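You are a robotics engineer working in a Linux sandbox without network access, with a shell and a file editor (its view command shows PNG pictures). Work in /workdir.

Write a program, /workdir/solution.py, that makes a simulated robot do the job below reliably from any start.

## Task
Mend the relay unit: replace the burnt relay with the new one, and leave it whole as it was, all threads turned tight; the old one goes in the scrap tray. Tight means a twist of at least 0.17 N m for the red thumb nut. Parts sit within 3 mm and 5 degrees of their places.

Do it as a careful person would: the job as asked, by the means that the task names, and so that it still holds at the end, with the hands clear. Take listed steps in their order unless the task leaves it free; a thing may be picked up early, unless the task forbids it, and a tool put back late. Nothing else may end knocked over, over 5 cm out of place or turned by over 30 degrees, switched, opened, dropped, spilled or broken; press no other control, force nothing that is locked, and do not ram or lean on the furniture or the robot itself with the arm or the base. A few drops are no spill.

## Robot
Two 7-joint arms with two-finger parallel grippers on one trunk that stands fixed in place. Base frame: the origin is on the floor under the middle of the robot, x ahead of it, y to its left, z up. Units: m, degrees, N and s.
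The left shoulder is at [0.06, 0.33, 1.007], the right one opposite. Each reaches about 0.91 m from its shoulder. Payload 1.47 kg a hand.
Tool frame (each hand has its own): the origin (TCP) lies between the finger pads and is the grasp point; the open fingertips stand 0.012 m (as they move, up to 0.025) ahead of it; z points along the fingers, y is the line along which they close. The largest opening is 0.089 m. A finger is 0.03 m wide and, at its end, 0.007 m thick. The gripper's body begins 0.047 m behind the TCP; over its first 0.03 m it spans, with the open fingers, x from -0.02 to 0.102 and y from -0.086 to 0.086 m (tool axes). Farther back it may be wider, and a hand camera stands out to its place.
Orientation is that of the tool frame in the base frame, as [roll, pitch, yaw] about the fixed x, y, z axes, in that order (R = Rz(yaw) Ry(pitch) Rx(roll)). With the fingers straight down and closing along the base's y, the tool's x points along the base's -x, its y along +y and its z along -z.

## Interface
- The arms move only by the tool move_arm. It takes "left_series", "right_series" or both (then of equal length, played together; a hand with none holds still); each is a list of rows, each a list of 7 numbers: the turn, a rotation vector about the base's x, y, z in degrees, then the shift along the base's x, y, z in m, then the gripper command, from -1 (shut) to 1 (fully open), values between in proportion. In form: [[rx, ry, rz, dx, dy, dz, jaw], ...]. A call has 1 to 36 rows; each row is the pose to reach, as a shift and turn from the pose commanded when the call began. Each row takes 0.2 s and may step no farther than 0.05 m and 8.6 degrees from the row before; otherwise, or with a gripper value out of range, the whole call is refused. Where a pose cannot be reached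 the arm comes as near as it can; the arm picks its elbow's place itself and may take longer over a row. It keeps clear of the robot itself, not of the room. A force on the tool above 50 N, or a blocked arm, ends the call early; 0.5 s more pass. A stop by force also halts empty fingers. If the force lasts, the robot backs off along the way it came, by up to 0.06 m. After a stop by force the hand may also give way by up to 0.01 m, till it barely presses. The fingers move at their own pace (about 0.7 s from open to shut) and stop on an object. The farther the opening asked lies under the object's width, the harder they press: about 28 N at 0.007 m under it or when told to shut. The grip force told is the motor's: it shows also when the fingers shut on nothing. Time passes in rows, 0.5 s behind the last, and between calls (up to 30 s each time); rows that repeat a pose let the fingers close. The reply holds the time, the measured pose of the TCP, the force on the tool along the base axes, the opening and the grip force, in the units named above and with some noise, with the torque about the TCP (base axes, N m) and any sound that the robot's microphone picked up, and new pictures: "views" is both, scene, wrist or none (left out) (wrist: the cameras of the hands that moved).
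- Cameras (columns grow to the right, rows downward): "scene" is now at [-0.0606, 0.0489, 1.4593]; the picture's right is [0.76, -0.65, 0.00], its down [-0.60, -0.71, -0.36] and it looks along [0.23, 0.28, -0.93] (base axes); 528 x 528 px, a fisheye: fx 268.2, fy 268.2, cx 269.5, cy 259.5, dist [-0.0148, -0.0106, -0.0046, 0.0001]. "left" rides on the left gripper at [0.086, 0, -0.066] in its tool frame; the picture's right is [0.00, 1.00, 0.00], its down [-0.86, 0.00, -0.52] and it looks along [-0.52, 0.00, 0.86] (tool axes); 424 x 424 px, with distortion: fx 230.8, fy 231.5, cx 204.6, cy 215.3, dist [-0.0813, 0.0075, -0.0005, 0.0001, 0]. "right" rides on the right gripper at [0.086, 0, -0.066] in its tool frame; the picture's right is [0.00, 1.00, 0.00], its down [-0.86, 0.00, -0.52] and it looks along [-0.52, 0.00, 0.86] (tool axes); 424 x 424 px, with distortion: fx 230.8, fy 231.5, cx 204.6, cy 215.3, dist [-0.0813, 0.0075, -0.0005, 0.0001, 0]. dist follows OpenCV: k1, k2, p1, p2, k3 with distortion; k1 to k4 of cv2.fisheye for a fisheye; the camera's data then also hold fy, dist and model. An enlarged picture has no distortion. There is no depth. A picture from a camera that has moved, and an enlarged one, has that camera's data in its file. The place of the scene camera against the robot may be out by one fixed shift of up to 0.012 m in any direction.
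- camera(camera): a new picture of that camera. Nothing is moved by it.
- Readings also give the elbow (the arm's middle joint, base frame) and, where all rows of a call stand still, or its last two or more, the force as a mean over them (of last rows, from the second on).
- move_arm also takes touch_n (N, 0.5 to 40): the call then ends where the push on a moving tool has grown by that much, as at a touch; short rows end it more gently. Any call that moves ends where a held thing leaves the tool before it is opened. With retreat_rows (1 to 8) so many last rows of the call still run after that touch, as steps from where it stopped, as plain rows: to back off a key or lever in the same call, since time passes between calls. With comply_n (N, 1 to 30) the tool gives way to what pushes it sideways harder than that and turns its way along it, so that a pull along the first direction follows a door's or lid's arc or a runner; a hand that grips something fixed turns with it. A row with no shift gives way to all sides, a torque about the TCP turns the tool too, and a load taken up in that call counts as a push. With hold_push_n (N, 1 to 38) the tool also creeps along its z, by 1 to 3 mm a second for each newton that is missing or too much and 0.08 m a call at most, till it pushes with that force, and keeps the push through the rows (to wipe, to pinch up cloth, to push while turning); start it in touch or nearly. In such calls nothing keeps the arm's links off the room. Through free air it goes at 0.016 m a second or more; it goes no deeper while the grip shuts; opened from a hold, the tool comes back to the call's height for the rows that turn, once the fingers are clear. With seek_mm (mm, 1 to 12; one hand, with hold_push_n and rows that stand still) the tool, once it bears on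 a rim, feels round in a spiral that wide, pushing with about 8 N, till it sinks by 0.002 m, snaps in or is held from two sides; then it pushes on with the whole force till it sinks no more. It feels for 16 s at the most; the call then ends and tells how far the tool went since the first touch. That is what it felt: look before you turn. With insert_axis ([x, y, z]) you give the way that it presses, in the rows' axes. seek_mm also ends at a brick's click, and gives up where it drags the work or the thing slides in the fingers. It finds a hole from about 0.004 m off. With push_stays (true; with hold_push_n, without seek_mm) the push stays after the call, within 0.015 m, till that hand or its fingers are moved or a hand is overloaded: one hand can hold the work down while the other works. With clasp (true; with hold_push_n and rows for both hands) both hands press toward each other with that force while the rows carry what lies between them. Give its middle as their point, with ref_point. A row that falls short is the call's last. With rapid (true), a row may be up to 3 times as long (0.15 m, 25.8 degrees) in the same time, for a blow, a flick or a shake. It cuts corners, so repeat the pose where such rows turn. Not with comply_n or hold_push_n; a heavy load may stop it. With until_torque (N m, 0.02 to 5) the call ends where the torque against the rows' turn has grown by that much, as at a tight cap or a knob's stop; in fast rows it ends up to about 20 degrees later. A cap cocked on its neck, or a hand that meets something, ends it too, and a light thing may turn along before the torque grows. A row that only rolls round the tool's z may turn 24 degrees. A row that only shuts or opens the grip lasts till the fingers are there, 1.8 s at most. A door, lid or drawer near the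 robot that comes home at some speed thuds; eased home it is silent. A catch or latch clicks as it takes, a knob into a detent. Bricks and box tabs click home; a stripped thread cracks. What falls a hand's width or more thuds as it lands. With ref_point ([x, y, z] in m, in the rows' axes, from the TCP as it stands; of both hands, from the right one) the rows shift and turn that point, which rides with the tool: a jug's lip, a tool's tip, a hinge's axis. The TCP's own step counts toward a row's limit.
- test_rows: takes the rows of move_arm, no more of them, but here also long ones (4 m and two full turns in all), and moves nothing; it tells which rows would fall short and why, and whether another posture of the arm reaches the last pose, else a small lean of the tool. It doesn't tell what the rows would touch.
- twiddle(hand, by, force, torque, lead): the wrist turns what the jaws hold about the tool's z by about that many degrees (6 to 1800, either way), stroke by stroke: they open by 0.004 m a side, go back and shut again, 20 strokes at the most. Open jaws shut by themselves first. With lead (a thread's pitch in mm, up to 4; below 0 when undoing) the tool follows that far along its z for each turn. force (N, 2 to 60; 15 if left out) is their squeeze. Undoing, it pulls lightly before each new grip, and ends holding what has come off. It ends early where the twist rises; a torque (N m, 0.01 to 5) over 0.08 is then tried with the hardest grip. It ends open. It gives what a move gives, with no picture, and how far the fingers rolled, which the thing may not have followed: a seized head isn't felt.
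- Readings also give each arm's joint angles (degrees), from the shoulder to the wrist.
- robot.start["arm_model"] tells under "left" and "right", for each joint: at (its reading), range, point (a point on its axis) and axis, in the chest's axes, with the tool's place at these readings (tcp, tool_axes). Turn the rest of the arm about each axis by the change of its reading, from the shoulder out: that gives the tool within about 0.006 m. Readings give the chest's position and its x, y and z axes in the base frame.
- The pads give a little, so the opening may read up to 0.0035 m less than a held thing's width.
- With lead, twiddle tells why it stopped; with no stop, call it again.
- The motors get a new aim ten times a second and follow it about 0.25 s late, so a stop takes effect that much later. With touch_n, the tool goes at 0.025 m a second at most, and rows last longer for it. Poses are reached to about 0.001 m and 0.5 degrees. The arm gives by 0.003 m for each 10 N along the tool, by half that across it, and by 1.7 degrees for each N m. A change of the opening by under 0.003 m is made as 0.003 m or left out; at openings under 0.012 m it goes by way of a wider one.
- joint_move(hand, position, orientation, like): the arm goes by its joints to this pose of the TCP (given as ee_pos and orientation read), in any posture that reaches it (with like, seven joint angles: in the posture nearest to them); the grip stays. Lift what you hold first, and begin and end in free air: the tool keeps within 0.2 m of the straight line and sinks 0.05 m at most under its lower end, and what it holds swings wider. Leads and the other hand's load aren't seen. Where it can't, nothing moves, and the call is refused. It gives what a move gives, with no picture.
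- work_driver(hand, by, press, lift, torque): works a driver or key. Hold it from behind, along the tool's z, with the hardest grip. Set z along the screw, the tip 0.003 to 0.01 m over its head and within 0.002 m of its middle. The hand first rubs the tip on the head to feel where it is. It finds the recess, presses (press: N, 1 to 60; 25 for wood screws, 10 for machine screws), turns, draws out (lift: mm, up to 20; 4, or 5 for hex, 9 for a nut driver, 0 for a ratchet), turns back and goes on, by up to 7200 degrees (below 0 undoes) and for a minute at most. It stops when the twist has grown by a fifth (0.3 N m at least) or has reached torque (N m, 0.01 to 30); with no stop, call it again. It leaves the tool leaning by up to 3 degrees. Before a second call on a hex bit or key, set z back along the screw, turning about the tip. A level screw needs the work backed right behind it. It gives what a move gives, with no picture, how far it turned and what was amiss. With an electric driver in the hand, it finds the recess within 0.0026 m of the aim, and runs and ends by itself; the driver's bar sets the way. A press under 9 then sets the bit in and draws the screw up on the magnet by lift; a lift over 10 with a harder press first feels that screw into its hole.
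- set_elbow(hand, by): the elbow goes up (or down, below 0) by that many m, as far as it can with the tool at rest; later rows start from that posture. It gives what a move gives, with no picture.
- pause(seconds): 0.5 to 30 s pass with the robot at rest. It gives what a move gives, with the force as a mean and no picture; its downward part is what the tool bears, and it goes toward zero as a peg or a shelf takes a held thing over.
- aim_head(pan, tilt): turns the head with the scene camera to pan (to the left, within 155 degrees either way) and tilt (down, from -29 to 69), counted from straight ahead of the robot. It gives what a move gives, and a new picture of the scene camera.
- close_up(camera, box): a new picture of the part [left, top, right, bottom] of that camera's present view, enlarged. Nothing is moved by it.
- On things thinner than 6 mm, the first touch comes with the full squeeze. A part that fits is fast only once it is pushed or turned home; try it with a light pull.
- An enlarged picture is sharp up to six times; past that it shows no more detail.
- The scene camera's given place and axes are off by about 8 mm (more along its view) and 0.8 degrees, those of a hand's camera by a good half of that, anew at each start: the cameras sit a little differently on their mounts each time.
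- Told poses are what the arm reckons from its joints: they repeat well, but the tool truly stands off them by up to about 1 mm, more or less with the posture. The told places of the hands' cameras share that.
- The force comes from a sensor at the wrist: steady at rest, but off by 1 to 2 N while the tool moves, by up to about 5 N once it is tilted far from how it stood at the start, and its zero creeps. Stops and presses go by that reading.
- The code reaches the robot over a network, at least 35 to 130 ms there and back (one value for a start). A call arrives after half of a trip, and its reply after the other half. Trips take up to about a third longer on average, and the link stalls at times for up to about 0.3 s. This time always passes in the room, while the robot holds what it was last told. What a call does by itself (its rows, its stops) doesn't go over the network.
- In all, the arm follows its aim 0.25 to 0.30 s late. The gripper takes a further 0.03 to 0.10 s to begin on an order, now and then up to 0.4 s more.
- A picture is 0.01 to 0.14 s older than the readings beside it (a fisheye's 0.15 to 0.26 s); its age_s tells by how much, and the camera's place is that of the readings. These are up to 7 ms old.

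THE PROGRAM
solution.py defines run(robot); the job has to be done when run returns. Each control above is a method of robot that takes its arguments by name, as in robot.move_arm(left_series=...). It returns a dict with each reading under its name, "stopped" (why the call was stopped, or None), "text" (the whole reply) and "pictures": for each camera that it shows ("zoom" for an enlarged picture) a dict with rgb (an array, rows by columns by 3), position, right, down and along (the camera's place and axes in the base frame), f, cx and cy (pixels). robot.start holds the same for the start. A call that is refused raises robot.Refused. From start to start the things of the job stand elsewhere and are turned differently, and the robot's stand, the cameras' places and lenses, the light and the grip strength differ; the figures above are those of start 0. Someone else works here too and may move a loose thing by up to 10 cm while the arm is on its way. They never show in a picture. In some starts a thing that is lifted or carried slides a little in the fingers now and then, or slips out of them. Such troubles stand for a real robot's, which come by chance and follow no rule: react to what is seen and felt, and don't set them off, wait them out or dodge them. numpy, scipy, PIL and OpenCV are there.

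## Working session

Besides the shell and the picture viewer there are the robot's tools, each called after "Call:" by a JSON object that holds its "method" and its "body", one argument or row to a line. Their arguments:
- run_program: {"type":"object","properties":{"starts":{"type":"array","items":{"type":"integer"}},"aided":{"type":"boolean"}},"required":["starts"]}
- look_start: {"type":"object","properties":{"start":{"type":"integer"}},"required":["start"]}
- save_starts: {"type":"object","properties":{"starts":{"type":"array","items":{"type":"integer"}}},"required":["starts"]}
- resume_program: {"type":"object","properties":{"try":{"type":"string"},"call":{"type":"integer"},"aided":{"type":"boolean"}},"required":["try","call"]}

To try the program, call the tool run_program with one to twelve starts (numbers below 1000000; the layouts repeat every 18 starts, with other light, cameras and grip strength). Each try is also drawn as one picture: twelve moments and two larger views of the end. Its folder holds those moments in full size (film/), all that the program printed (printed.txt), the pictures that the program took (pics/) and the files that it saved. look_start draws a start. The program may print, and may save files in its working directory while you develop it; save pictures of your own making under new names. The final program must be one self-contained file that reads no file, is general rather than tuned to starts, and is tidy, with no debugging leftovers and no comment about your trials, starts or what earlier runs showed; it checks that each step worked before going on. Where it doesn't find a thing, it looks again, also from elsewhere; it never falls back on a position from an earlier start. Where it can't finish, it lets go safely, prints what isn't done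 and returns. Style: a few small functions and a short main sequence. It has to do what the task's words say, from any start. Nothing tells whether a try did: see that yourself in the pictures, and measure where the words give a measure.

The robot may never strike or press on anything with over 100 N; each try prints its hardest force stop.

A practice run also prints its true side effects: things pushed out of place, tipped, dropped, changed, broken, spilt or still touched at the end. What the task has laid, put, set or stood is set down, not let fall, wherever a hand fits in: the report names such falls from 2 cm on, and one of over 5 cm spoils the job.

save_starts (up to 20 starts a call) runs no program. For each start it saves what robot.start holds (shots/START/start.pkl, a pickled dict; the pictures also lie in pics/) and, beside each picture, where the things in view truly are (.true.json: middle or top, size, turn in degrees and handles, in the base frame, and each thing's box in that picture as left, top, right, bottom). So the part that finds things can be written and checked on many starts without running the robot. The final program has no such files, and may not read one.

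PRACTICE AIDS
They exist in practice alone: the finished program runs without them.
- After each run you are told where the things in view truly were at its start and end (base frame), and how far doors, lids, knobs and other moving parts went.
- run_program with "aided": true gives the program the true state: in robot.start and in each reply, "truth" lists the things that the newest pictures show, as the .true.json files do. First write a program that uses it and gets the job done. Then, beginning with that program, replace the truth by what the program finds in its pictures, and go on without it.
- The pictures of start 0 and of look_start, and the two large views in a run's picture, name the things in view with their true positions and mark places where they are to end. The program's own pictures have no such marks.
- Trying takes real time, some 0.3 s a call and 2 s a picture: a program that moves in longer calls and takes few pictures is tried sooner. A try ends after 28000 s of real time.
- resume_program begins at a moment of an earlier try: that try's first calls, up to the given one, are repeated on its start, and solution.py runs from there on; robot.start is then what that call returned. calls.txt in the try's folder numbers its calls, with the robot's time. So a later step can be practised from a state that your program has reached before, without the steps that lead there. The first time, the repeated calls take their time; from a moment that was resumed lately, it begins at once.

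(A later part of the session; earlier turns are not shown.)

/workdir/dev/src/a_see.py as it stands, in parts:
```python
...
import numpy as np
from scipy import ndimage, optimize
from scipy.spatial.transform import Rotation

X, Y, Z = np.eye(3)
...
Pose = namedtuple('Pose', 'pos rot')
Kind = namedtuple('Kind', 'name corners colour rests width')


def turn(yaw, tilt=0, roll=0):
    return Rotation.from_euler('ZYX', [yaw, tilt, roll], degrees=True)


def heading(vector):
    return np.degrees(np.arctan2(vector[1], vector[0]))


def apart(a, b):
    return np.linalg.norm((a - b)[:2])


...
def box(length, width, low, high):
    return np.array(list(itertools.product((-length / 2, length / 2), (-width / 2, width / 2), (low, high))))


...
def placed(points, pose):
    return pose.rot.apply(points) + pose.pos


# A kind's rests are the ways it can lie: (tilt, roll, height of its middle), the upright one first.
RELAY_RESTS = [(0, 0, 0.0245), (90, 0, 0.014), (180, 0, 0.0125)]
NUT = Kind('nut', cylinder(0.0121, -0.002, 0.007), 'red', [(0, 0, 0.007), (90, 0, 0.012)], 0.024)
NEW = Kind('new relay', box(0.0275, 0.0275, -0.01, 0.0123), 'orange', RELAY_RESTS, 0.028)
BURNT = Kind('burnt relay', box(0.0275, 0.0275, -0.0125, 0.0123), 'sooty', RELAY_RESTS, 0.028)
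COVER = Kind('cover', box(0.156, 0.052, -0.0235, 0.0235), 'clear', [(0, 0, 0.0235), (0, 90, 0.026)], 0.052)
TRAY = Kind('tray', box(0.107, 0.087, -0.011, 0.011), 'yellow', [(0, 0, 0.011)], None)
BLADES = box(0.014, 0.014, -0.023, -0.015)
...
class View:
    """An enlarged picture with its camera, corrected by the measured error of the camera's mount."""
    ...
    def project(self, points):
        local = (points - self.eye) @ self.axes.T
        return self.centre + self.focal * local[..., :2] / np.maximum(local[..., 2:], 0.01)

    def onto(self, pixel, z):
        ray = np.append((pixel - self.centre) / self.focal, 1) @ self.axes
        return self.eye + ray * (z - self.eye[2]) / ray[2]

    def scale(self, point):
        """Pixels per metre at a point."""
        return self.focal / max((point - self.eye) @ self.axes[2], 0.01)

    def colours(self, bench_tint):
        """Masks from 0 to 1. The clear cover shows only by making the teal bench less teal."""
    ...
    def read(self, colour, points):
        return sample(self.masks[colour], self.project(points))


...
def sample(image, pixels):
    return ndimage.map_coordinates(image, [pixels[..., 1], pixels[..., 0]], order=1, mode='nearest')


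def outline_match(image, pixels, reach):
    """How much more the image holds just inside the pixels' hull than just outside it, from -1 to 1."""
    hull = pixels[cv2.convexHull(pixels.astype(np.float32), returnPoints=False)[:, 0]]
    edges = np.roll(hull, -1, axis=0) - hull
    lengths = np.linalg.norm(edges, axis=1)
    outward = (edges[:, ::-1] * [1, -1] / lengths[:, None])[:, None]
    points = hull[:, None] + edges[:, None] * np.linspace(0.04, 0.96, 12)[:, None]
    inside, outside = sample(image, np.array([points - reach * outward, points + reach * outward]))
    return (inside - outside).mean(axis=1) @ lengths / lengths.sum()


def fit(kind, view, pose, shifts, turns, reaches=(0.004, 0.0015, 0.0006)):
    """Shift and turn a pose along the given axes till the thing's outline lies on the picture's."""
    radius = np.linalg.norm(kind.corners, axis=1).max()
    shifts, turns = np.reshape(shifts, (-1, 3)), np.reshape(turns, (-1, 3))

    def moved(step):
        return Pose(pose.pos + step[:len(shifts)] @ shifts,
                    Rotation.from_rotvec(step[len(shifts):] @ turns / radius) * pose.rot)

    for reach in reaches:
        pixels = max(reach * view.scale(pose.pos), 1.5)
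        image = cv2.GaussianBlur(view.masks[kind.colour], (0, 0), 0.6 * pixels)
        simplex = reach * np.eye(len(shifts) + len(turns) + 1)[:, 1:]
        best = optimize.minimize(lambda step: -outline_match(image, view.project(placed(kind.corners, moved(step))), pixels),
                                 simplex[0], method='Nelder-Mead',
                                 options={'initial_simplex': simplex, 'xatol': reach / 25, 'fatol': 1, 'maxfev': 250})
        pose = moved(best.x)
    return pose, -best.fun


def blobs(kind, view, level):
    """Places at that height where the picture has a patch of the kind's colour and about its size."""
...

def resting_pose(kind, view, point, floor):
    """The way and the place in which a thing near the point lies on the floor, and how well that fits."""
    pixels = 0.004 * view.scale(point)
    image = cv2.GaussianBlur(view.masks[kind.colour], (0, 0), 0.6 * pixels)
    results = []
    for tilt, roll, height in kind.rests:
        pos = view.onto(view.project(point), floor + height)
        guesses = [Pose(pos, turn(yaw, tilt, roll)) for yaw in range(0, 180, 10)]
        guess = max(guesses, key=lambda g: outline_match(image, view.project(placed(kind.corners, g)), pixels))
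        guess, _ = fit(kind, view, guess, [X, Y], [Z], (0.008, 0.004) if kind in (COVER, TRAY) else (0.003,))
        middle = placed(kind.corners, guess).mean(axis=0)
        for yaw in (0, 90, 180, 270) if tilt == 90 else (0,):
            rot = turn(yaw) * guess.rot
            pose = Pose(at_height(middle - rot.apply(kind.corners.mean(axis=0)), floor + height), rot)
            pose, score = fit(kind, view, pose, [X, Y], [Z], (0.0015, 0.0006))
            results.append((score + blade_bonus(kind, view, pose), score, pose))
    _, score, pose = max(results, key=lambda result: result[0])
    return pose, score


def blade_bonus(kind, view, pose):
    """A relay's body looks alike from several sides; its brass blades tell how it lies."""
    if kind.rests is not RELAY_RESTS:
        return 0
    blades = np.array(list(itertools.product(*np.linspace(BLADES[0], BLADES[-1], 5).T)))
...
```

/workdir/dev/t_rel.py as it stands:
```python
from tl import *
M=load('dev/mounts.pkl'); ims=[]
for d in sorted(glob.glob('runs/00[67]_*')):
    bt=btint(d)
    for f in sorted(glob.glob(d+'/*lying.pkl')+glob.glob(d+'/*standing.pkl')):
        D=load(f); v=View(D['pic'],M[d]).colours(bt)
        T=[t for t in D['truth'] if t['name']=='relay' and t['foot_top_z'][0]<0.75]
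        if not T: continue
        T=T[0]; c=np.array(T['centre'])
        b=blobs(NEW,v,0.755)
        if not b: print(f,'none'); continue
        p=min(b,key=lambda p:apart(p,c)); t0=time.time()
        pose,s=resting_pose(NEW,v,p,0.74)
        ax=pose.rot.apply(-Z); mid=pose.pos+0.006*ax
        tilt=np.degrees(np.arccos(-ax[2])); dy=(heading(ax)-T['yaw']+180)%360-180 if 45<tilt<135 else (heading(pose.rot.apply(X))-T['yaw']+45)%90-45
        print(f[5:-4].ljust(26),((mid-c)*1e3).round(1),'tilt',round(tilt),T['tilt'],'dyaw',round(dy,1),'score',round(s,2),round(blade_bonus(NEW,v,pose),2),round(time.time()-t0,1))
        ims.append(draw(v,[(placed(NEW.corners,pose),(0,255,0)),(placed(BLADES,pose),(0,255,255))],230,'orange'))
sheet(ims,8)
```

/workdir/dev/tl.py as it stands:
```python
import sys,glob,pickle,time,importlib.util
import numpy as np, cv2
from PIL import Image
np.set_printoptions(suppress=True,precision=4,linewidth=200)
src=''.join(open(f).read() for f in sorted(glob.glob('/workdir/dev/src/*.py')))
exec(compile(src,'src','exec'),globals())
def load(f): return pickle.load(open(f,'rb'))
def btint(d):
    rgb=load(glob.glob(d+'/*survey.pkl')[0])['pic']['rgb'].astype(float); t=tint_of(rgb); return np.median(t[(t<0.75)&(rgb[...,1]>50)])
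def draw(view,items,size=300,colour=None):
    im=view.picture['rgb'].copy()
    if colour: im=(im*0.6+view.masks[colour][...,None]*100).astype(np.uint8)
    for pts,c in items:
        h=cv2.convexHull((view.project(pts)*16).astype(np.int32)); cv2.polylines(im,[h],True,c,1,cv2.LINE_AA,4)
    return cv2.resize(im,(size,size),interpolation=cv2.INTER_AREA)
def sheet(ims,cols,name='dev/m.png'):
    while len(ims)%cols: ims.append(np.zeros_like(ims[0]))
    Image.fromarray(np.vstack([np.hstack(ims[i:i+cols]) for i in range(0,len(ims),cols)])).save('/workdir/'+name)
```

View /workdir/dev/m.png

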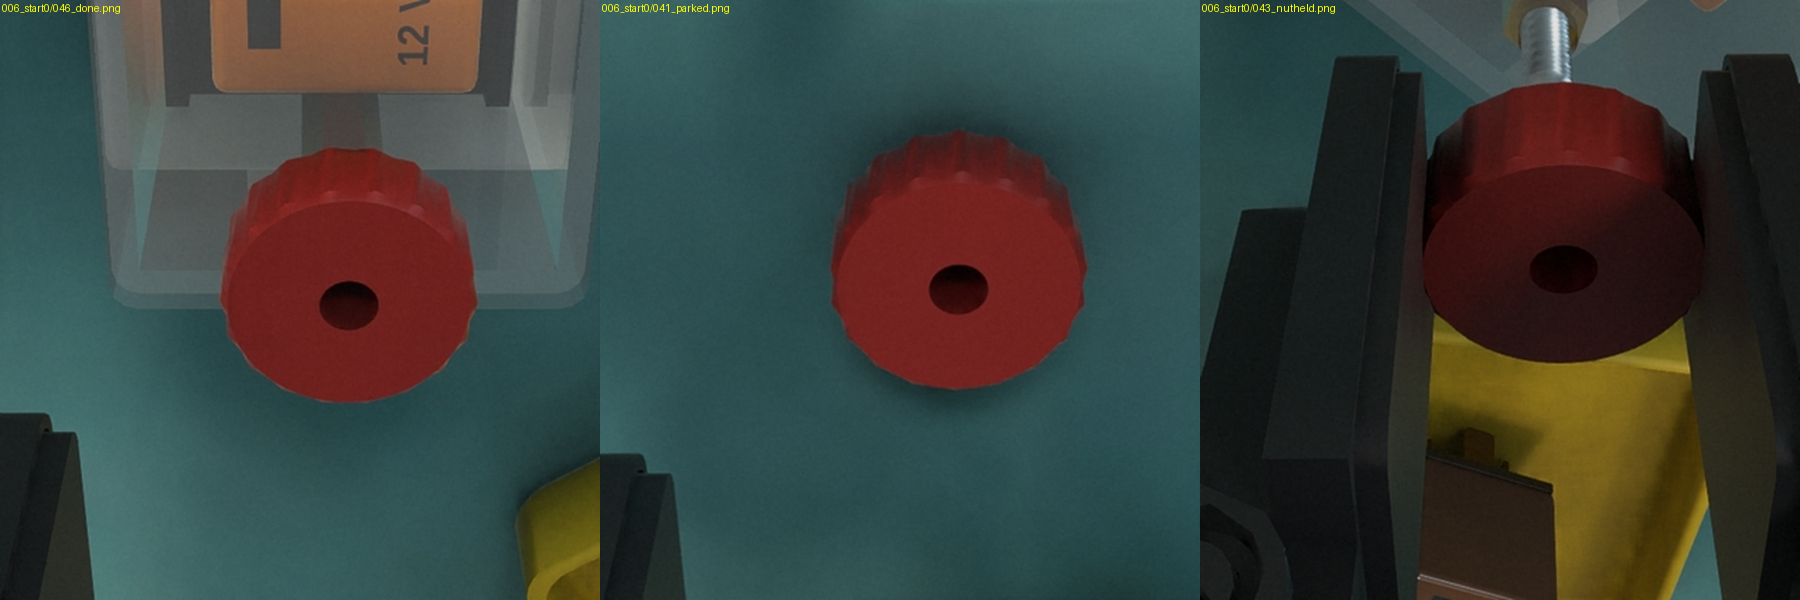

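```bash
cd /workdir; sed -i 's/np.arccos(-ax\[2\])/np.arccos(np.clip(-ax[2],-1,1))/' dev/t_rel.py; python3 dev/t_rel.py
```

```text
006_start0/010_lying       [-0.4 -0.5  0. ] tilt 90 90 dyaw -0.3 score 0.57 0.09 0.1
006_start0/011_lying       [ 0.4 -0.7  0. ] tilt 90 90 dyaw 0.1 score 0.78 0.02 0.1
006_start0/014_standing    [ 0.3 -1.4  0.5] tilt 0 0 dyaw -0.0 score 0.84 0.0 0.1
006_start0/028_standing    [ 0.3 -1.3  0.5] tilt 0 0 dyaw 0.0 score 0.84 0.0 0.1
006_start0/029_standing    [ 0.6 -0.4  0.5] tilt 0 0 dyaw -0.1 score 0.86 0.0 0.1
006_start14/010_lying      [ 1.9 -2.2  0. ] tilt 90 90 dyaw -0.2 score 0.75 0.16 0.1
006_start14/011_lying      [ 1.2 -1.3  0. ] tilt 90 90 dyaw 0.4 score 0.78 0.02 0.1
006_start14/014_standing   [ 0.  -0.3  0.5] tilt 0 0 dyaw -0.2 score 0.86 0.0 0.1
006_start14/028_standing   [ 0.2 -0.1  0.5] tilt 0 0 dyaw -0.6 score 0.78 0.0 0.1
006_start14/029_standing   [0.1 0.1 0.5] tilt 0 0 dyaw -0.2 score 0.87 0.0 0.1
006_start15/010_lying      [-1.8 -2.1  0. ] tilt 90 90 dyaw 0.3 score 0.69 0.11 0.1
006_start15/011_lying      [ 4.  11.4  0. ] tilt 90 90 dyaw -180.0 score 0.76 0.02 0.1
runs/006_start15/014_standing.pkl none
006_start2/010_lying       [-0.8  0.7  0. ] tilt 90 90 dyaw -0.1 score 0.62 0.17 0.1
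006_start2/011_lying       [ -2.1 -13.8   0. ] tilt 90 90 dyaw -179.9 score 0.74 0.01 0.1
006_start2/014_standing    [-1.1  0.3  0.5] tilt 0 0 dyaw -0.3 score 0.82 0.0 0.1
007_start1/010_lying       [-0.9 -1.5  0. ] tilt 90 90 dyaw 2.2 score 0.65 0.19 0.1
007_start1/011_lying       [-0.6 -2.3  0. ] tilt 90 90 dyaw -2.0 score 0.63 0.47 0.1
007_start10/010_lying      [-0.2  0.3  0. ] tilt 90 90 dyaw 0.2 score 0.62 0.38 0.1
007_start10/011_lying      [ 0.8 -0.5  0. ] tilt 90 90 dyaw -0.0 score 0.6 0.39 0.1
007_start11/010_lying      [12.3  5.5  0. ] tilt 90 90 dyaw -1.0 score 0.41 0.05 0.1
007_start11/011_lying      [-0.2  1.8  0. ] tilt 90 90 dyaw 0.3 score 0.63 0.37 0.1
007_start13/010_lying      [12.2  3.4  0. ] tilt 90 90 dyaw 0.3 score 0.38 0.06 0.1
007_start13/011_lying      [ 0.  -1.4  0. ] tilt 90 90 dyaw 1.0 score 0.59 0.35 0.1
007_start17/010_lying      [-0.6 -1.   0. ] tilt 90 90 dyaw -0.5 score 0.52 0.25 0.1
007_start17/011_lying      [-0.2 -0.8  0. ] tilt 90 90 dyaw -0.5 score 0.62 0.41 0.2
007_start3/010_lying       [-0.1  2.4  0. ] tilt 90 90 dyaw -0.7 score 0.68 0.31 0.1
007_start3/011_lying       [0.5 2.3 0. ] tilt 90 90 dyaw 1.1 score 0.51 0.17 0.1
007_start4/010_lying       [ 0.7 -0.4  0. ] tilt 90 90 dyaw -0.8 score 0.63 0.23 0.1
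007_start4/011_lying       [ 0.7 -0.4  0. ] tilt 90 90 dyaw -0.7 score 0.59 0.34 0.1
007_start5/010_lying       [0.5 0.4 0. ] tilt 90 90 dyaw -0.8 score 0.63 0.11 0.1
007_start5/011_lying       [-0.2  0.9  0. ] tilt 90 90 dyaw -0.3 score 0.58 0.12 0.1
007_start6/010_lying       [ 1.4 -0.2  0. ] tilt 90 90 dyaw -0.7 score 0.62 0.4 0.1
007_start6/011_lying       [ 1.4 -0.2  0. ] tilt 90 90 dyaw -0.9 score 0.58 0.4 0.1
007_start7/010_lying       [1.5 0.5 0. ] tilt 90 90 dyaw -0.3 score 0.68 0.4 0.1
007_start7/011_lying       [0.1 1.9 0. ] tilt 90 90 dyaw 0.8 score 0.6 0.29 0.1
007_start8/010_lying       [ 1.2 -0.4  0. ] tilt 90 90 dyaw 2.8 score 0.56 0.04 0.1
007_start8/011_lying       [ 1.2 -1.   0. ] tilt 90 90 dyaw -0.4 score 0.65 0.23 0.1
007_start9/010_lying       [26.   5.4  4.5] tilt 180 90 dyaw 0.0 score 0.39 0.0 0.1
007_start9/011_lying       [9.6 3.3 0. ] tilt 90 90 dyaw 0.8 score 0.31 0.1 0.1
```

View /workdir/dev/m.png

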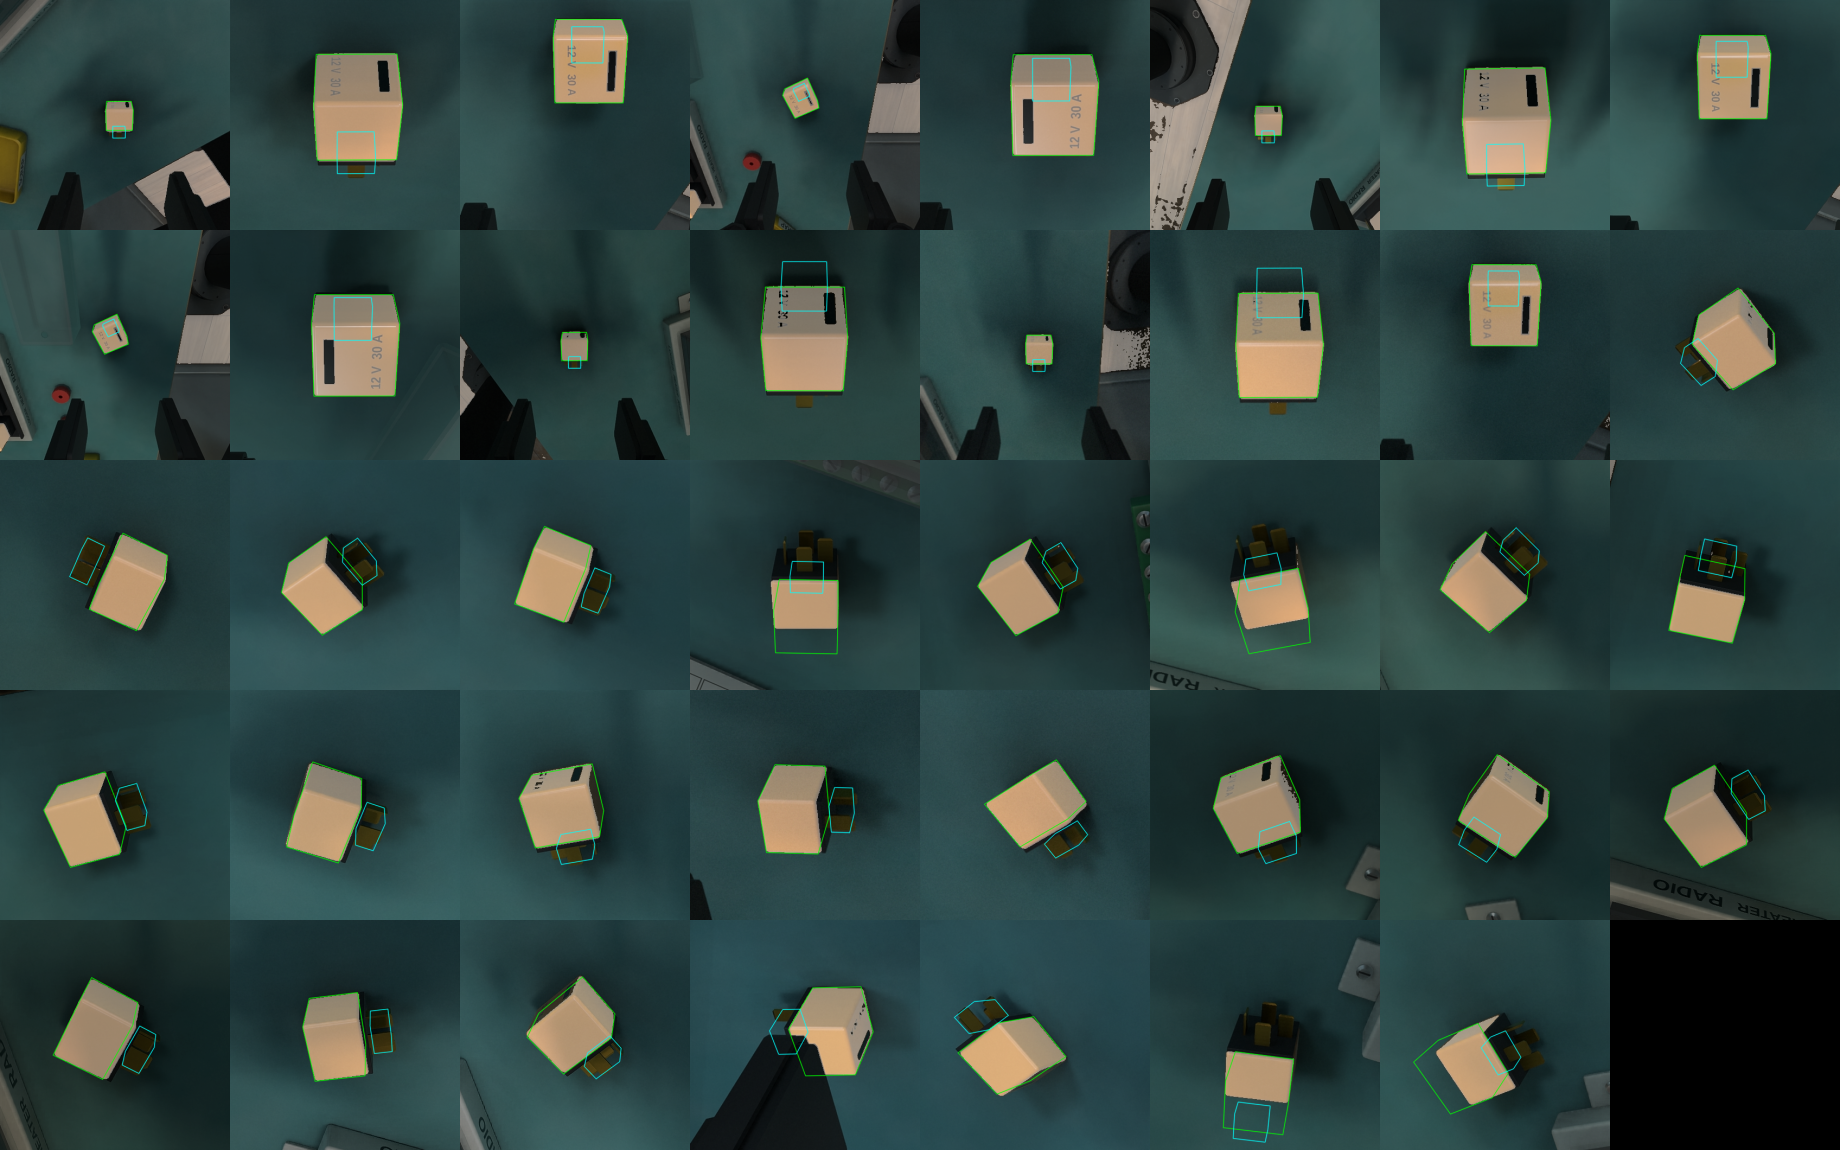

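```bash
cd /workdir; python3 - <<'E'
import re
s=open('dev/src/a_see.py').read()
s=s.replace("from scipy import ndimage, optimize\n","from scipy import ndimage, optimize\nfrom scipy.spatial import ConvexHull\n")
s=s.replace("Kind = namedtuple('Kind', 'name corners colour rests width')\n","")
s=s.replace('''# A kind's rests''','''class Kind:
    """A kind of thing: its convex coloured part, and its rests as (tilt, roll, height of its middle)."""

    def __init__(self, name, corners, colour, rests, width, black_base=False):
        self.name, self.corners, self.colour, self.rests, self.width = name, corners, colour, rests, width
        self.hull = ConvexHull(corners)
        self.coloured = (self.hull.equations[:, 2] > -0.9) | (not black_base)

    def outline(self, view, pose):
        """Pixels of the edges round the coloured faces in view: start, end, and a point on the inner side."""
        eye = pose.rot.inv().apply(view.eye - pose.pos)
        shown = (self.hull.equations @ np.append(eye, 1) > 0) & self.coloured
        face, corner = np.nonzero(shown[:, None] & ~shown[self.hull.neighbors])
        pixels = view.project(placed(self.corners, pose))
        return [pixels[self.hull.simplices[face, (corner + k) % 3]] for k in (1, 2, 0)]


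# A kind's rests''')
s=s.replace("# A kind's rests are the ways it can lie: (tilt, roll, height of its middle), the upright one first.\n","")
s=s.replace("'orange', RELAY_RESTS, 0.028)","'orange', RELAY_RESTS, 0.028, black_base=True)")
a=s.index('def outline_match'); b=s.index('def fit(')
s=s[:a]+'''def outline_match(image, outline, reach):
    """How much more the image holds just inside an outline than just outside it, from -1 to 1."""
    start, end, inner = outline
    lengths = np.linalg.norm(end - start, axis=1) + 1e-9
    normals = (end - start)[:, ::-1] * [1, -1] / lengths[:, None]
    inward = reach * normals * np.sign(np.sum(normals * (inner - start), axis=1))[:, None]
    points = start + (end - start) * np.linspace(0.04, 0.96, 12)[:, None, None]
    inside, outside = sample(image, np.array([points + inward, points - inward]))
    return (inside - outside).mean(axis=0) @ lengths / (lengths.sum() + 1e-9)


'''+s[b:]
s=s.replace("view.project(placed(kind.corners, moved(step)))","kind.outline(view, moved(step))").replace("view.project(placed(kind.corners, g))","kind.outline(view, g)")
a=s.index('def resting_pose')
s=s[:a]+'''def resting_pose(kind, view, point, floor):
    """The way and the place in which a thing near the point lies on the floor, and how well that fits."""
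    reach = 0.008 if kind in (COVER, TRAY) else 0.004
    pixels = reach * view.scale(point)
    image = cv2.GaussianBlur(view.masks[kind.colour], (0, 0), 0.6 * pixels)
    results = []
    for tilt, roll, height in kind.rests:
        pos = view.onto(view.project(point), floor + height)
        for side in (0, 90, 180, 270) if tilt == 90 else (0, 90):
            guess = max((Pose(pos, turn(side + yaw, tilt, roll)) for yaw in range(0, 90, 10)),
                        key=lambda guess: outline_match(image, kind.outline(view, guess), pixels))
            pose, score = fit(kind, view, guess, [X, Y], [Z], (reach, 0.002, 0.001))
            results.append((score + blade_bonus(kind, view, pose), score, pose))
    _, score, pose = max(results, key=lambda result: result[0])
    return pose, score


def blade_bonus(kind, view, pose):
    """A relay's body looks alike from several sides; its brass blades tell how it lies."""
    if kind.rests is not RELAY_RESTS:
        return 0
    blades = placed(np.array(list(itertools.product(*np.linspace(BLADES[0], BLADES[-1], 5).T))), pose)
    return 0.5 * view.read('yellow', blades).mean() - 0.25 * view.read('teal', blades).mean()
'''
open('dev/src/a_see.py','w').write(s)
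E
python3 dev/t_rel.py | cut -c1-100
```

```text
006_start0/010_lying       [-0.4 -0.5  0. ] tilt 90 90 dyaw -0.3 score 0.6 0.07 0.2
006_start0/011_lying       [ 0.4 -0.6  0. ] tilt 90 90 dyaw 0.1 score 0.85 -0.0 0.2
006_start0/014_standing    [ 0.2 -1.4  0.5] tilt 0 0 dyaw 0.0 score 0.88 0.0 0.2
006_start0/028_standing    [ 0.3 -1.3  0.5] tilt 0 0 dyaw 0.1 score 0.85 0.0 0.2
006_start0/029_standing    [ 0.7 -0.4  0.5] tilt 0 0 dyaw -0.0 score 0.88 0.0 0.2
006_start14/010_lying      [ 1.9 -2.2  0. ] tilt 90 90 dyaw 0.0 score 0.77 0.15 0.2
006_start14/011_lying      [ 1.2 -1.3  0. ] tilt 90 90 dyaw 0.3 score 0.85 0.0 0.2
006_start14/014_standing   [ 0.1 -0.3  0.5] tilt 0 0 dyaw -0.3 score 0.88 0.0 0.2
006_start14/028_standing   [ 0.2 -0.1  0.5] tilt 0 0 dyaw -0.7 score 0.81 0.0 0.2
006_start14/029_standing   [0.  0.1 0.5] tilt 0 0 dyaw -0.3 score 0.88 0.0 0.2
006_start15/010_lying      [-1.7 -2.1  0. ] tilt 90 90 dyaw 0.6 score 0.71 0.11 0.2
006_start15/011_lying      [-1.4 -1.8  0. ] tilt 90 90 dyaw 0.2 score 0.83 0.0 0.2
runs/006_start15/014_standing.pkl none
006_start2/010_lying       [-0.8  0.8  0. ] tilt 90 90 dyaw -0.1 score 0.66 0.15 0.2
006_start2/011_lying       [-0.7  0.5  0. ] tilt 90 90 dyaw 0.2 score 0.84 -0.0 0.2
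006_start2/014_standing    [-1.1  0.3  0.5] tilt 0 0 dyaw -0.4 score 0.87 0.0 0.2
007_start1/010_lying       [-0.9 -1.6  0. ] tilt 90 90 dyaw 0.9 score 0.75 0.16 0.2
007_start1/011_lying       [-0.5 -2.   0. ] tilt 90 90 dyaw 0.8 score 0.67 0.44 0.2
007_start10/010_lying      [-0.8  0.8  0. ] tilt 90 90 dyaw -0.8 score 0.75 0.38 0.2
007_start10/011_lying      [ 0.3 -0.1  0. ] tilt 90 90 dyaw -0.1 score 0.68 0.38 0.2
007_start11/010_lying      [-1.1  0.6  0. ] tilt 90 90 dyaw -0.2 score 0.72 0.17 0.2
007_start11/011_lying      [-1.2  1.5  0. ] tilt 90 90 dyaw -1.0 score 0.71 0.36 0.2
007_start13/010_lying      [-0.9 -0.7  0. ] tilt 90 90 dyaw -9.1 score 0.49 0.34 0.2
007_start13/011_lying      [-1.  -1.9  0. ] tilt 90 90 dyaw -0.3 score 0.7 0.31 0.2
007_start17/010_lying      [-1.5 -1.1  0. ] tilt 90 90 dyaw -0.5 score 0.77 0.14 0.2
007_start17/011_lying      [-0.9 -0.8  0. ] tilt 90 90 dyaw -1.4 score 0.74 0.38 0.2
007_start3/010_lying       [-0.2  2.4  0. ] tilt 90 90 dyaw -0.2 score 0.8 0.28 0.2
007_start3/011_lying       [0.6 2.3 0. ] tilt 90 90 dyaw 1.0 score 0.62 0.13 0.2
007_start4/010_lying       [0.6 0.1 0. ] tilt 90 90 dyaw -2.3 score 0.71 0.17 0.2
007_start4/011_lying       [0.9 0.4 0. ] tilt 90 90 dyaw -4.1 score 0.67 0.33 0.2
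007_start5/010_lying       [0.6 0.3 0. ] tilt 90 90 dyaw -0.5 score 0.73 0.06 0.2
007_start5/011_lying       [-0.4  1.2  0. ] tilt 90 90 dyaw -0.1 score 0.69 0.09 0.2
007_start6/010_lying       [0.8 0.3 0. ] tilt 90 90 dyaw -1.4 score 0.73 0.36 0.2
007_start6/011_lying       [1.1 0.4 0. ] tilt 90 90 dyaw -3.2 score 0.69 0.42 0.2
007_start7/010_lying       [1.  1.1 0. ] tilt 90 90 dyaw -0.0 score 0.71 0.36 0.2
007_start7/011_lying       [0.  1.9 0. ] tilt 90 90 dyaw 0.8 score 0.68 0.26 0.2
007_start8/010_lying       [ 1.2 -0.3  0. ] tilt 90 90 dyaw 2.9 score 0.59 -0.03 0.2
007_start8/011_lying       [ 1.2 -1.   0. ] tilt 90 90 dyaw -0.7 score 0.75 0.15 0.2
007_start9/010_lying       [12.2  3.5  0. ] tilt 90 90 dyaw 179.7 score 0.48 -0.07 0.2
007_start9/011_lying       [-2.2  0.9  0. ] tilt 90 90 dyaw -0.1 score 0.73 0.27 0.2
```

```bash
cd /workdir; python3 - <<'E'
s=open('dev/src/a_see.py').read()
a=s.index('def resting_pose'); b=s.index('def blade_bonus')
s=s[:a]+'''def centred(kind, view, point, pose):
    """The pose, shifted at its height so that its outline lies round the point in the picture."""
    start, end, _ = kind.outline(view, pose)
    if len(start) == 0:
        return pose
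    middle = np.average((start + end) / 2, axis=0, weights=np.linalg.norm(end - start, axis=1))
    return Pose(view.onto(view.project(pose.pos) + view.project(point) - middle, pose.pos[2]), pose.rot)


def resting_pose(kind, view, point, floor):
    """The way and the place in which a thing near the point lies on the floor, and how well that fits."""
    reach = 0.008 if kind in (COVER, TRAY) else 0.004
    pixels = reach * view.scale(point)
    image = cv2.GaussianBlur(view.masks[kind.colour], (0, 0), 0.6 * pixels)
    results = []
    for tilt, roll, height in kind.rests:
        pos = view.onto(view.project(point), floor + height)
        for side in (0, 90, 180, 270) if tilt == 90 else (0, 90):
            guesses = [centred(kind, view, point, Pose(pos, turn(side + yaw, tilt, roll))) for yaw in range(0, 90, 10)]
            guess = max(guesses, key=lambda guess: outline_match(image, kind.outline(view, guess), pixels))
            pose, score = fit(kind, view, guess, [X, Y], [Z], (reach, 0.002, 0.001))
            results.append((score + blade_bonus(kind, view, pose), score, pose))
    _, score, pose = max(results, key=lambda result: result[0])
    return pose, score


'''+s[b:]
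open('dev/src/a_see.py','w').write(s)
E
cat > dev/t_x.py <<'E'
from tl import *
M=load('dev/mounts.pkl'); data=[]
for d in sorted(glob.glob('runs/00[67]_*')):
    bt=btint(d)
    for f in sorted(glob.glob(d+'/*lying.pkl')+glob.glob(d+'/*standing.pkl')):
        D=load(f); v=View(D['pic'],M[d]).colours(bt)
        T=[t for t in D['truth'] if t['name']=='relay' and t['foot_top_z'][0]<0.75]
        b=blobs(NEW,v,0.755)
        if not T or not b: continue
        T=T[0]; c=np.array(T['centre']); p=min(b,key=lambda p:apart(p,c))
        pose,s=resting_pose(NEW,v,p,0.74); data.append((v,pose))
        ax=pose.rot.apply(-Z); mid=pose.pos+0.006*ax
        if np.linalg.norm(mid-c)>0.003 or s<0.6: print(f,mid-c,s)
for w,lo,hi in [(0.0275,-0.01,0.0123),(0.028,-0.01,0.0123),(0.027,-0.01,0.0123),(0.0275,-0.009,0.0123),(0.0275,-0.011,0.0123),(0.0275,-0.0095,0.0123),(0.0275,-0.0105,0.0123)]:
    K=Kind('',box(w,w,lo,hi),'orange',RELAY_RESTS,0.028,True)
    print(w,lo,hi,np.mean([fit(K,v,p,[X,Y],[Z],(0.001,0.0006))[1] for v,p in data]).round(3))
E
python3 dev/t_x.py
```

```text
runs/007_start13/010_lying.pkl [-0.0009 -0.0008  0.    ] 0.4911004747008615
runs/007_start8/010_lying.pkl [ 0.0012 -0.0003  0.    ] 0.5898802686634358
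runs/007_start9/010_lying.pkl [-0.0028  0.0012  0.    ] 0.7421469346570541
0.0275 -0.01 0.0123 0.659
0.028 -0.01 0.0123 0.618
0.027 -0.01 0.0123 0.624
0.0275 -0.009 0.0123 0.612
0.0275 -0.011 0.0123 0.754
0.0275 -0.0095 0.0123 0.629
0.0275 -0.0105 0.0123 0.705
```

```bash
cd /workdir; sed -i 's/^for w,lo,hi in .*/for w,lo,hi in [(0.0275,-0.011,0.0123),(0.0275,-0.0115,0.0123),(0.0275,-0.012,0.0123),(0.0277,-0.011,0.0123),(0.0273,-0.011,0.0123),(0.0275,-0.0105,0.0125),(0.0275,-0.011,0.0125),(0.0275,-0.0115,0.012)]:/' dev/t_x.py; python3 dev/t_x.py | tail -8
```

```text
0.0275 -0.011 0.0123 0.754
0.0275 -0.0115 0.0123 0.769
0.0275 -0.012 0.0123 0.738
0.0277 -0.011 0.0123 0.735
0.0273 -0.011 0.0123 0.758
0.0275 -0.0105 0.0125 0.726
0.0275 -0.011 0.0125 0.765
0.0275 -0.0115 0.012 0.766
```

```bash
cd /workdir; sed -i 's/box(0.0275, 0.0275, -0.01, 0.0123)/box(0.0274, 0.0274, -0.0112, 0.0124)/' dev/src/a_see.py; cat > dev/t_hand.py <<'E'
from tl import *
M=load('dev/mounts.pkl'); ims=[]
for d in sorted(glob.glob('runs/006_*')):
    bt=btint(d)
    for f in sorted(glob.glob(d+'/*.pkl')):
        n=f.split('_')[-1][:-4]
        K={'nutheld':NUT,'nutgrip':NUT,'nuton':NUT,'newheld':NEW,'grip':NEW,'in':NEW,'coverheld':COVER,'covergrip':COVER,'coverdown':COVER}.get(n)
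        if not K: continue
        D=load(f)
        if abs(D['width']-K.width)>0.004: continue
        v=View(D['pic'],M[d]).colours(bt); R=D['rot']; yaw=heading(-R[:,0])
        depth={NUT:0.0215,NEW:0.0175,COVER:0.0245}[K]
        g=Pose(D['pos']+depth*R[:,2]+0.002*R[:,0],turn(yaw))
        pose,s=fit(K,v,g,R.T,[R[:,1]])
        name={NUT:'red thumb nut',NEW:'relay',COVER:'clear relay cover'}[K]
        T=[np.array(t['centre']) for t in D['truth'] if t['name']==name]
        mid=pose.pos-0.006*Z*(K is NEW); c=min(T,key=lambda c:np.linalg.norm(c-mid)) if T else mid*np.nan
        print(f[5:-4].ljust(28),'hand',((pose.pos-D['pos'])@R*1e3).round(1),'pitch',np.round((pose.rot*g.rot.inv()).as_rotvec(degrees=True)@R[:,1],1),'err',((mid-c)@R*1e3).round(1),round(s,2))
        ims.append(draw(v,[(placed(K.corners,pose),(0,255,0))],230,K.colour))
sheet(ims,8)
E
python3 dev/t_hand.py
```

```text
006_start0/017_nutheld       hand [ 0.2  0.8 22.3] pitch 0.3 err [-0.3  0.1  0.3] 0.78
006_start0/020_nutheld       hand [-0.2  0.6 22.7] pitch -1.3 err [-0.1 -0.   0.7] 0.77
006_start0/021_covergrip     hand [ 8.1 -0.2 24.8] pitch 0.5 err [ 8.5 -0.3  0.7] 0.23
006_start0/030_grip          hand [-0.2 -0.9 17.4] pitch 6.5 err [-0.5 -1.3 -0.2] 0.68
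006_start0/031_newheld       hand [ 1.4 -0.3 18.3] pitch 8.0 err [ 0.5 -0.7 -0.8] 0.7
006_start0/032_newheld       hand [ 2.4  0.  17.2] pitch 10.8 err [ 2.1 -0.2 -1.3] 0.53
006_start0/033_in            hand [ 1.7 -0.2  2.7] pitch 18.5 err [  1.3  -0.5 -15.6] 0.4
006_start0/036_covergrip     hand [ 1.8 -0.8 24. ] pitch -1.3 err [ 0.9 -0.9  0.1] 0.26
006_start0/037_coverheld     hand [ 0.7  0.1 25.5] pitch 0.3 err [ 0.3 -0.4  0.9] 0.24
006_start0/038_coverdown     hand [ 0.3 -0.4 25.3] pitch 0.5 err [-0.7 -0.8  0.4] 0.21
006_start0/042_nutgrip       hand [ 1.3  0.1 21.2] pitch 1.5 err [ 1.1  0.2 -0.3] 0.78
006_start0/043_nutheld       hand [-0.   0.7 21.3] pitch 2.3 err [ 0.3  0.5 -0.2] 0.78
006_start0/044_nuton         hand [ 1.  1. 21.] pitch 1.9 err [ 1.   0.4 -0.3] 0.69
006_start0/049_nutgrip       hand [ 0.9  0.4 21.7] pitch -0.2 err [0.8 0.1 0.2] 0.79
006_start0/050_nutheld       hand [ 1.8  0.6 20.4] pitch 2.5 err [ 1.5 -0.3 -1.1] 0.71
006_start0/051_nuton         hand [ 1.4  0.5 20.6] pitch 1.7 err [ 1.2  0.2 -0.3] 0.7
006_start14/017_nutheld      hand [ 0.  -0.6 22.7] pitch -1.5 err [-1.  -1.3  1.3] 0.79
006_start14/020_nutheld      hand [-1.2 -0.7 23. ] pitch -2.0 err [-1.1 -0.7  1. ] 0.77
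006_start14/021_covergrip    hand [-0.1 -1.2 24. ] pitch -0.0 err [-0.8 -1.   0.2] 0.24
006_start14/022_coverheld    hand [-3.6 -1.2 23.6] pitch -2.4 err [-4.2 -1.4 -0.7] 0.22
006_start14/030_grip         hand [-0.4 -0.1 16.9] pitch 7.2 err [-0.1 -0.  -1.3] 0.72
006_start14/031_newheld      hand [ 0.2 -0.8 16.8] pitch 6.5 err [ 0.2 -1.1 -1.1] 0.76
006_start14/032_newheld      hand [ 1.2 -0.9 16.4] pitch 7.8 err [ 0.9 -1.2 -1.5] 0.57
006_start14/033_in           hand [ 0.5 -1.4  4.1] pitch 12.4 err [  0.6  -1.6 -13. ] 0.4
006_start14/036_covergrip    hand [-3.6 -1.4 23. ] pitch -2.0 err [-4.  -1.8 -0.2] 0.33
006_start14/042_nutgrip      hand [ 0.2 -1.  21.4] pitch -0.0 err [ 0.6 -0.9 -0. ] 0.8
006_start14/043_nutheld      hand [ 0.2 -0.7 19.6] pitch -1.3 err [ 0.1 -1.4  0.3] 0.82
006_start14/044_nuton        hand [-0.1 -0.6 19.8] pitch -1.2 err [-0.1 -0.7  1. ] 0.83
006_start14/049_nutgrip      hand [-0.1 -1.  21.9] pitch -0.9 err [ 0.  -0.7  0.6] 0.82
006_start14/050_nutheld      hand [-0.2 -0.7 22.3] pitch -0.4 err [ 0.3 -0.4  1.3] 0.75
006_start14/051_nuton        hand [-0.1 -0.7 21.8] pitch -0.3 err [ 0.3 -0.7  0.7] 0.7
006_start2/017_nutheld       hand [ 1.5  1.2 22.7] pitch -0.4 err [-0.4  1.  -0.5] 0.77
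006_start2/020_nutheld       hand [ 0.1  1.1 22.8] pitch -1.6 err [-0.2  1.5  0.9] 0.79
006_start2/021_covergrip     hand [ 8.4  0.4 24.3] pitch -0.6 err [ 8.8  0.4 -0.4] 0.22
```

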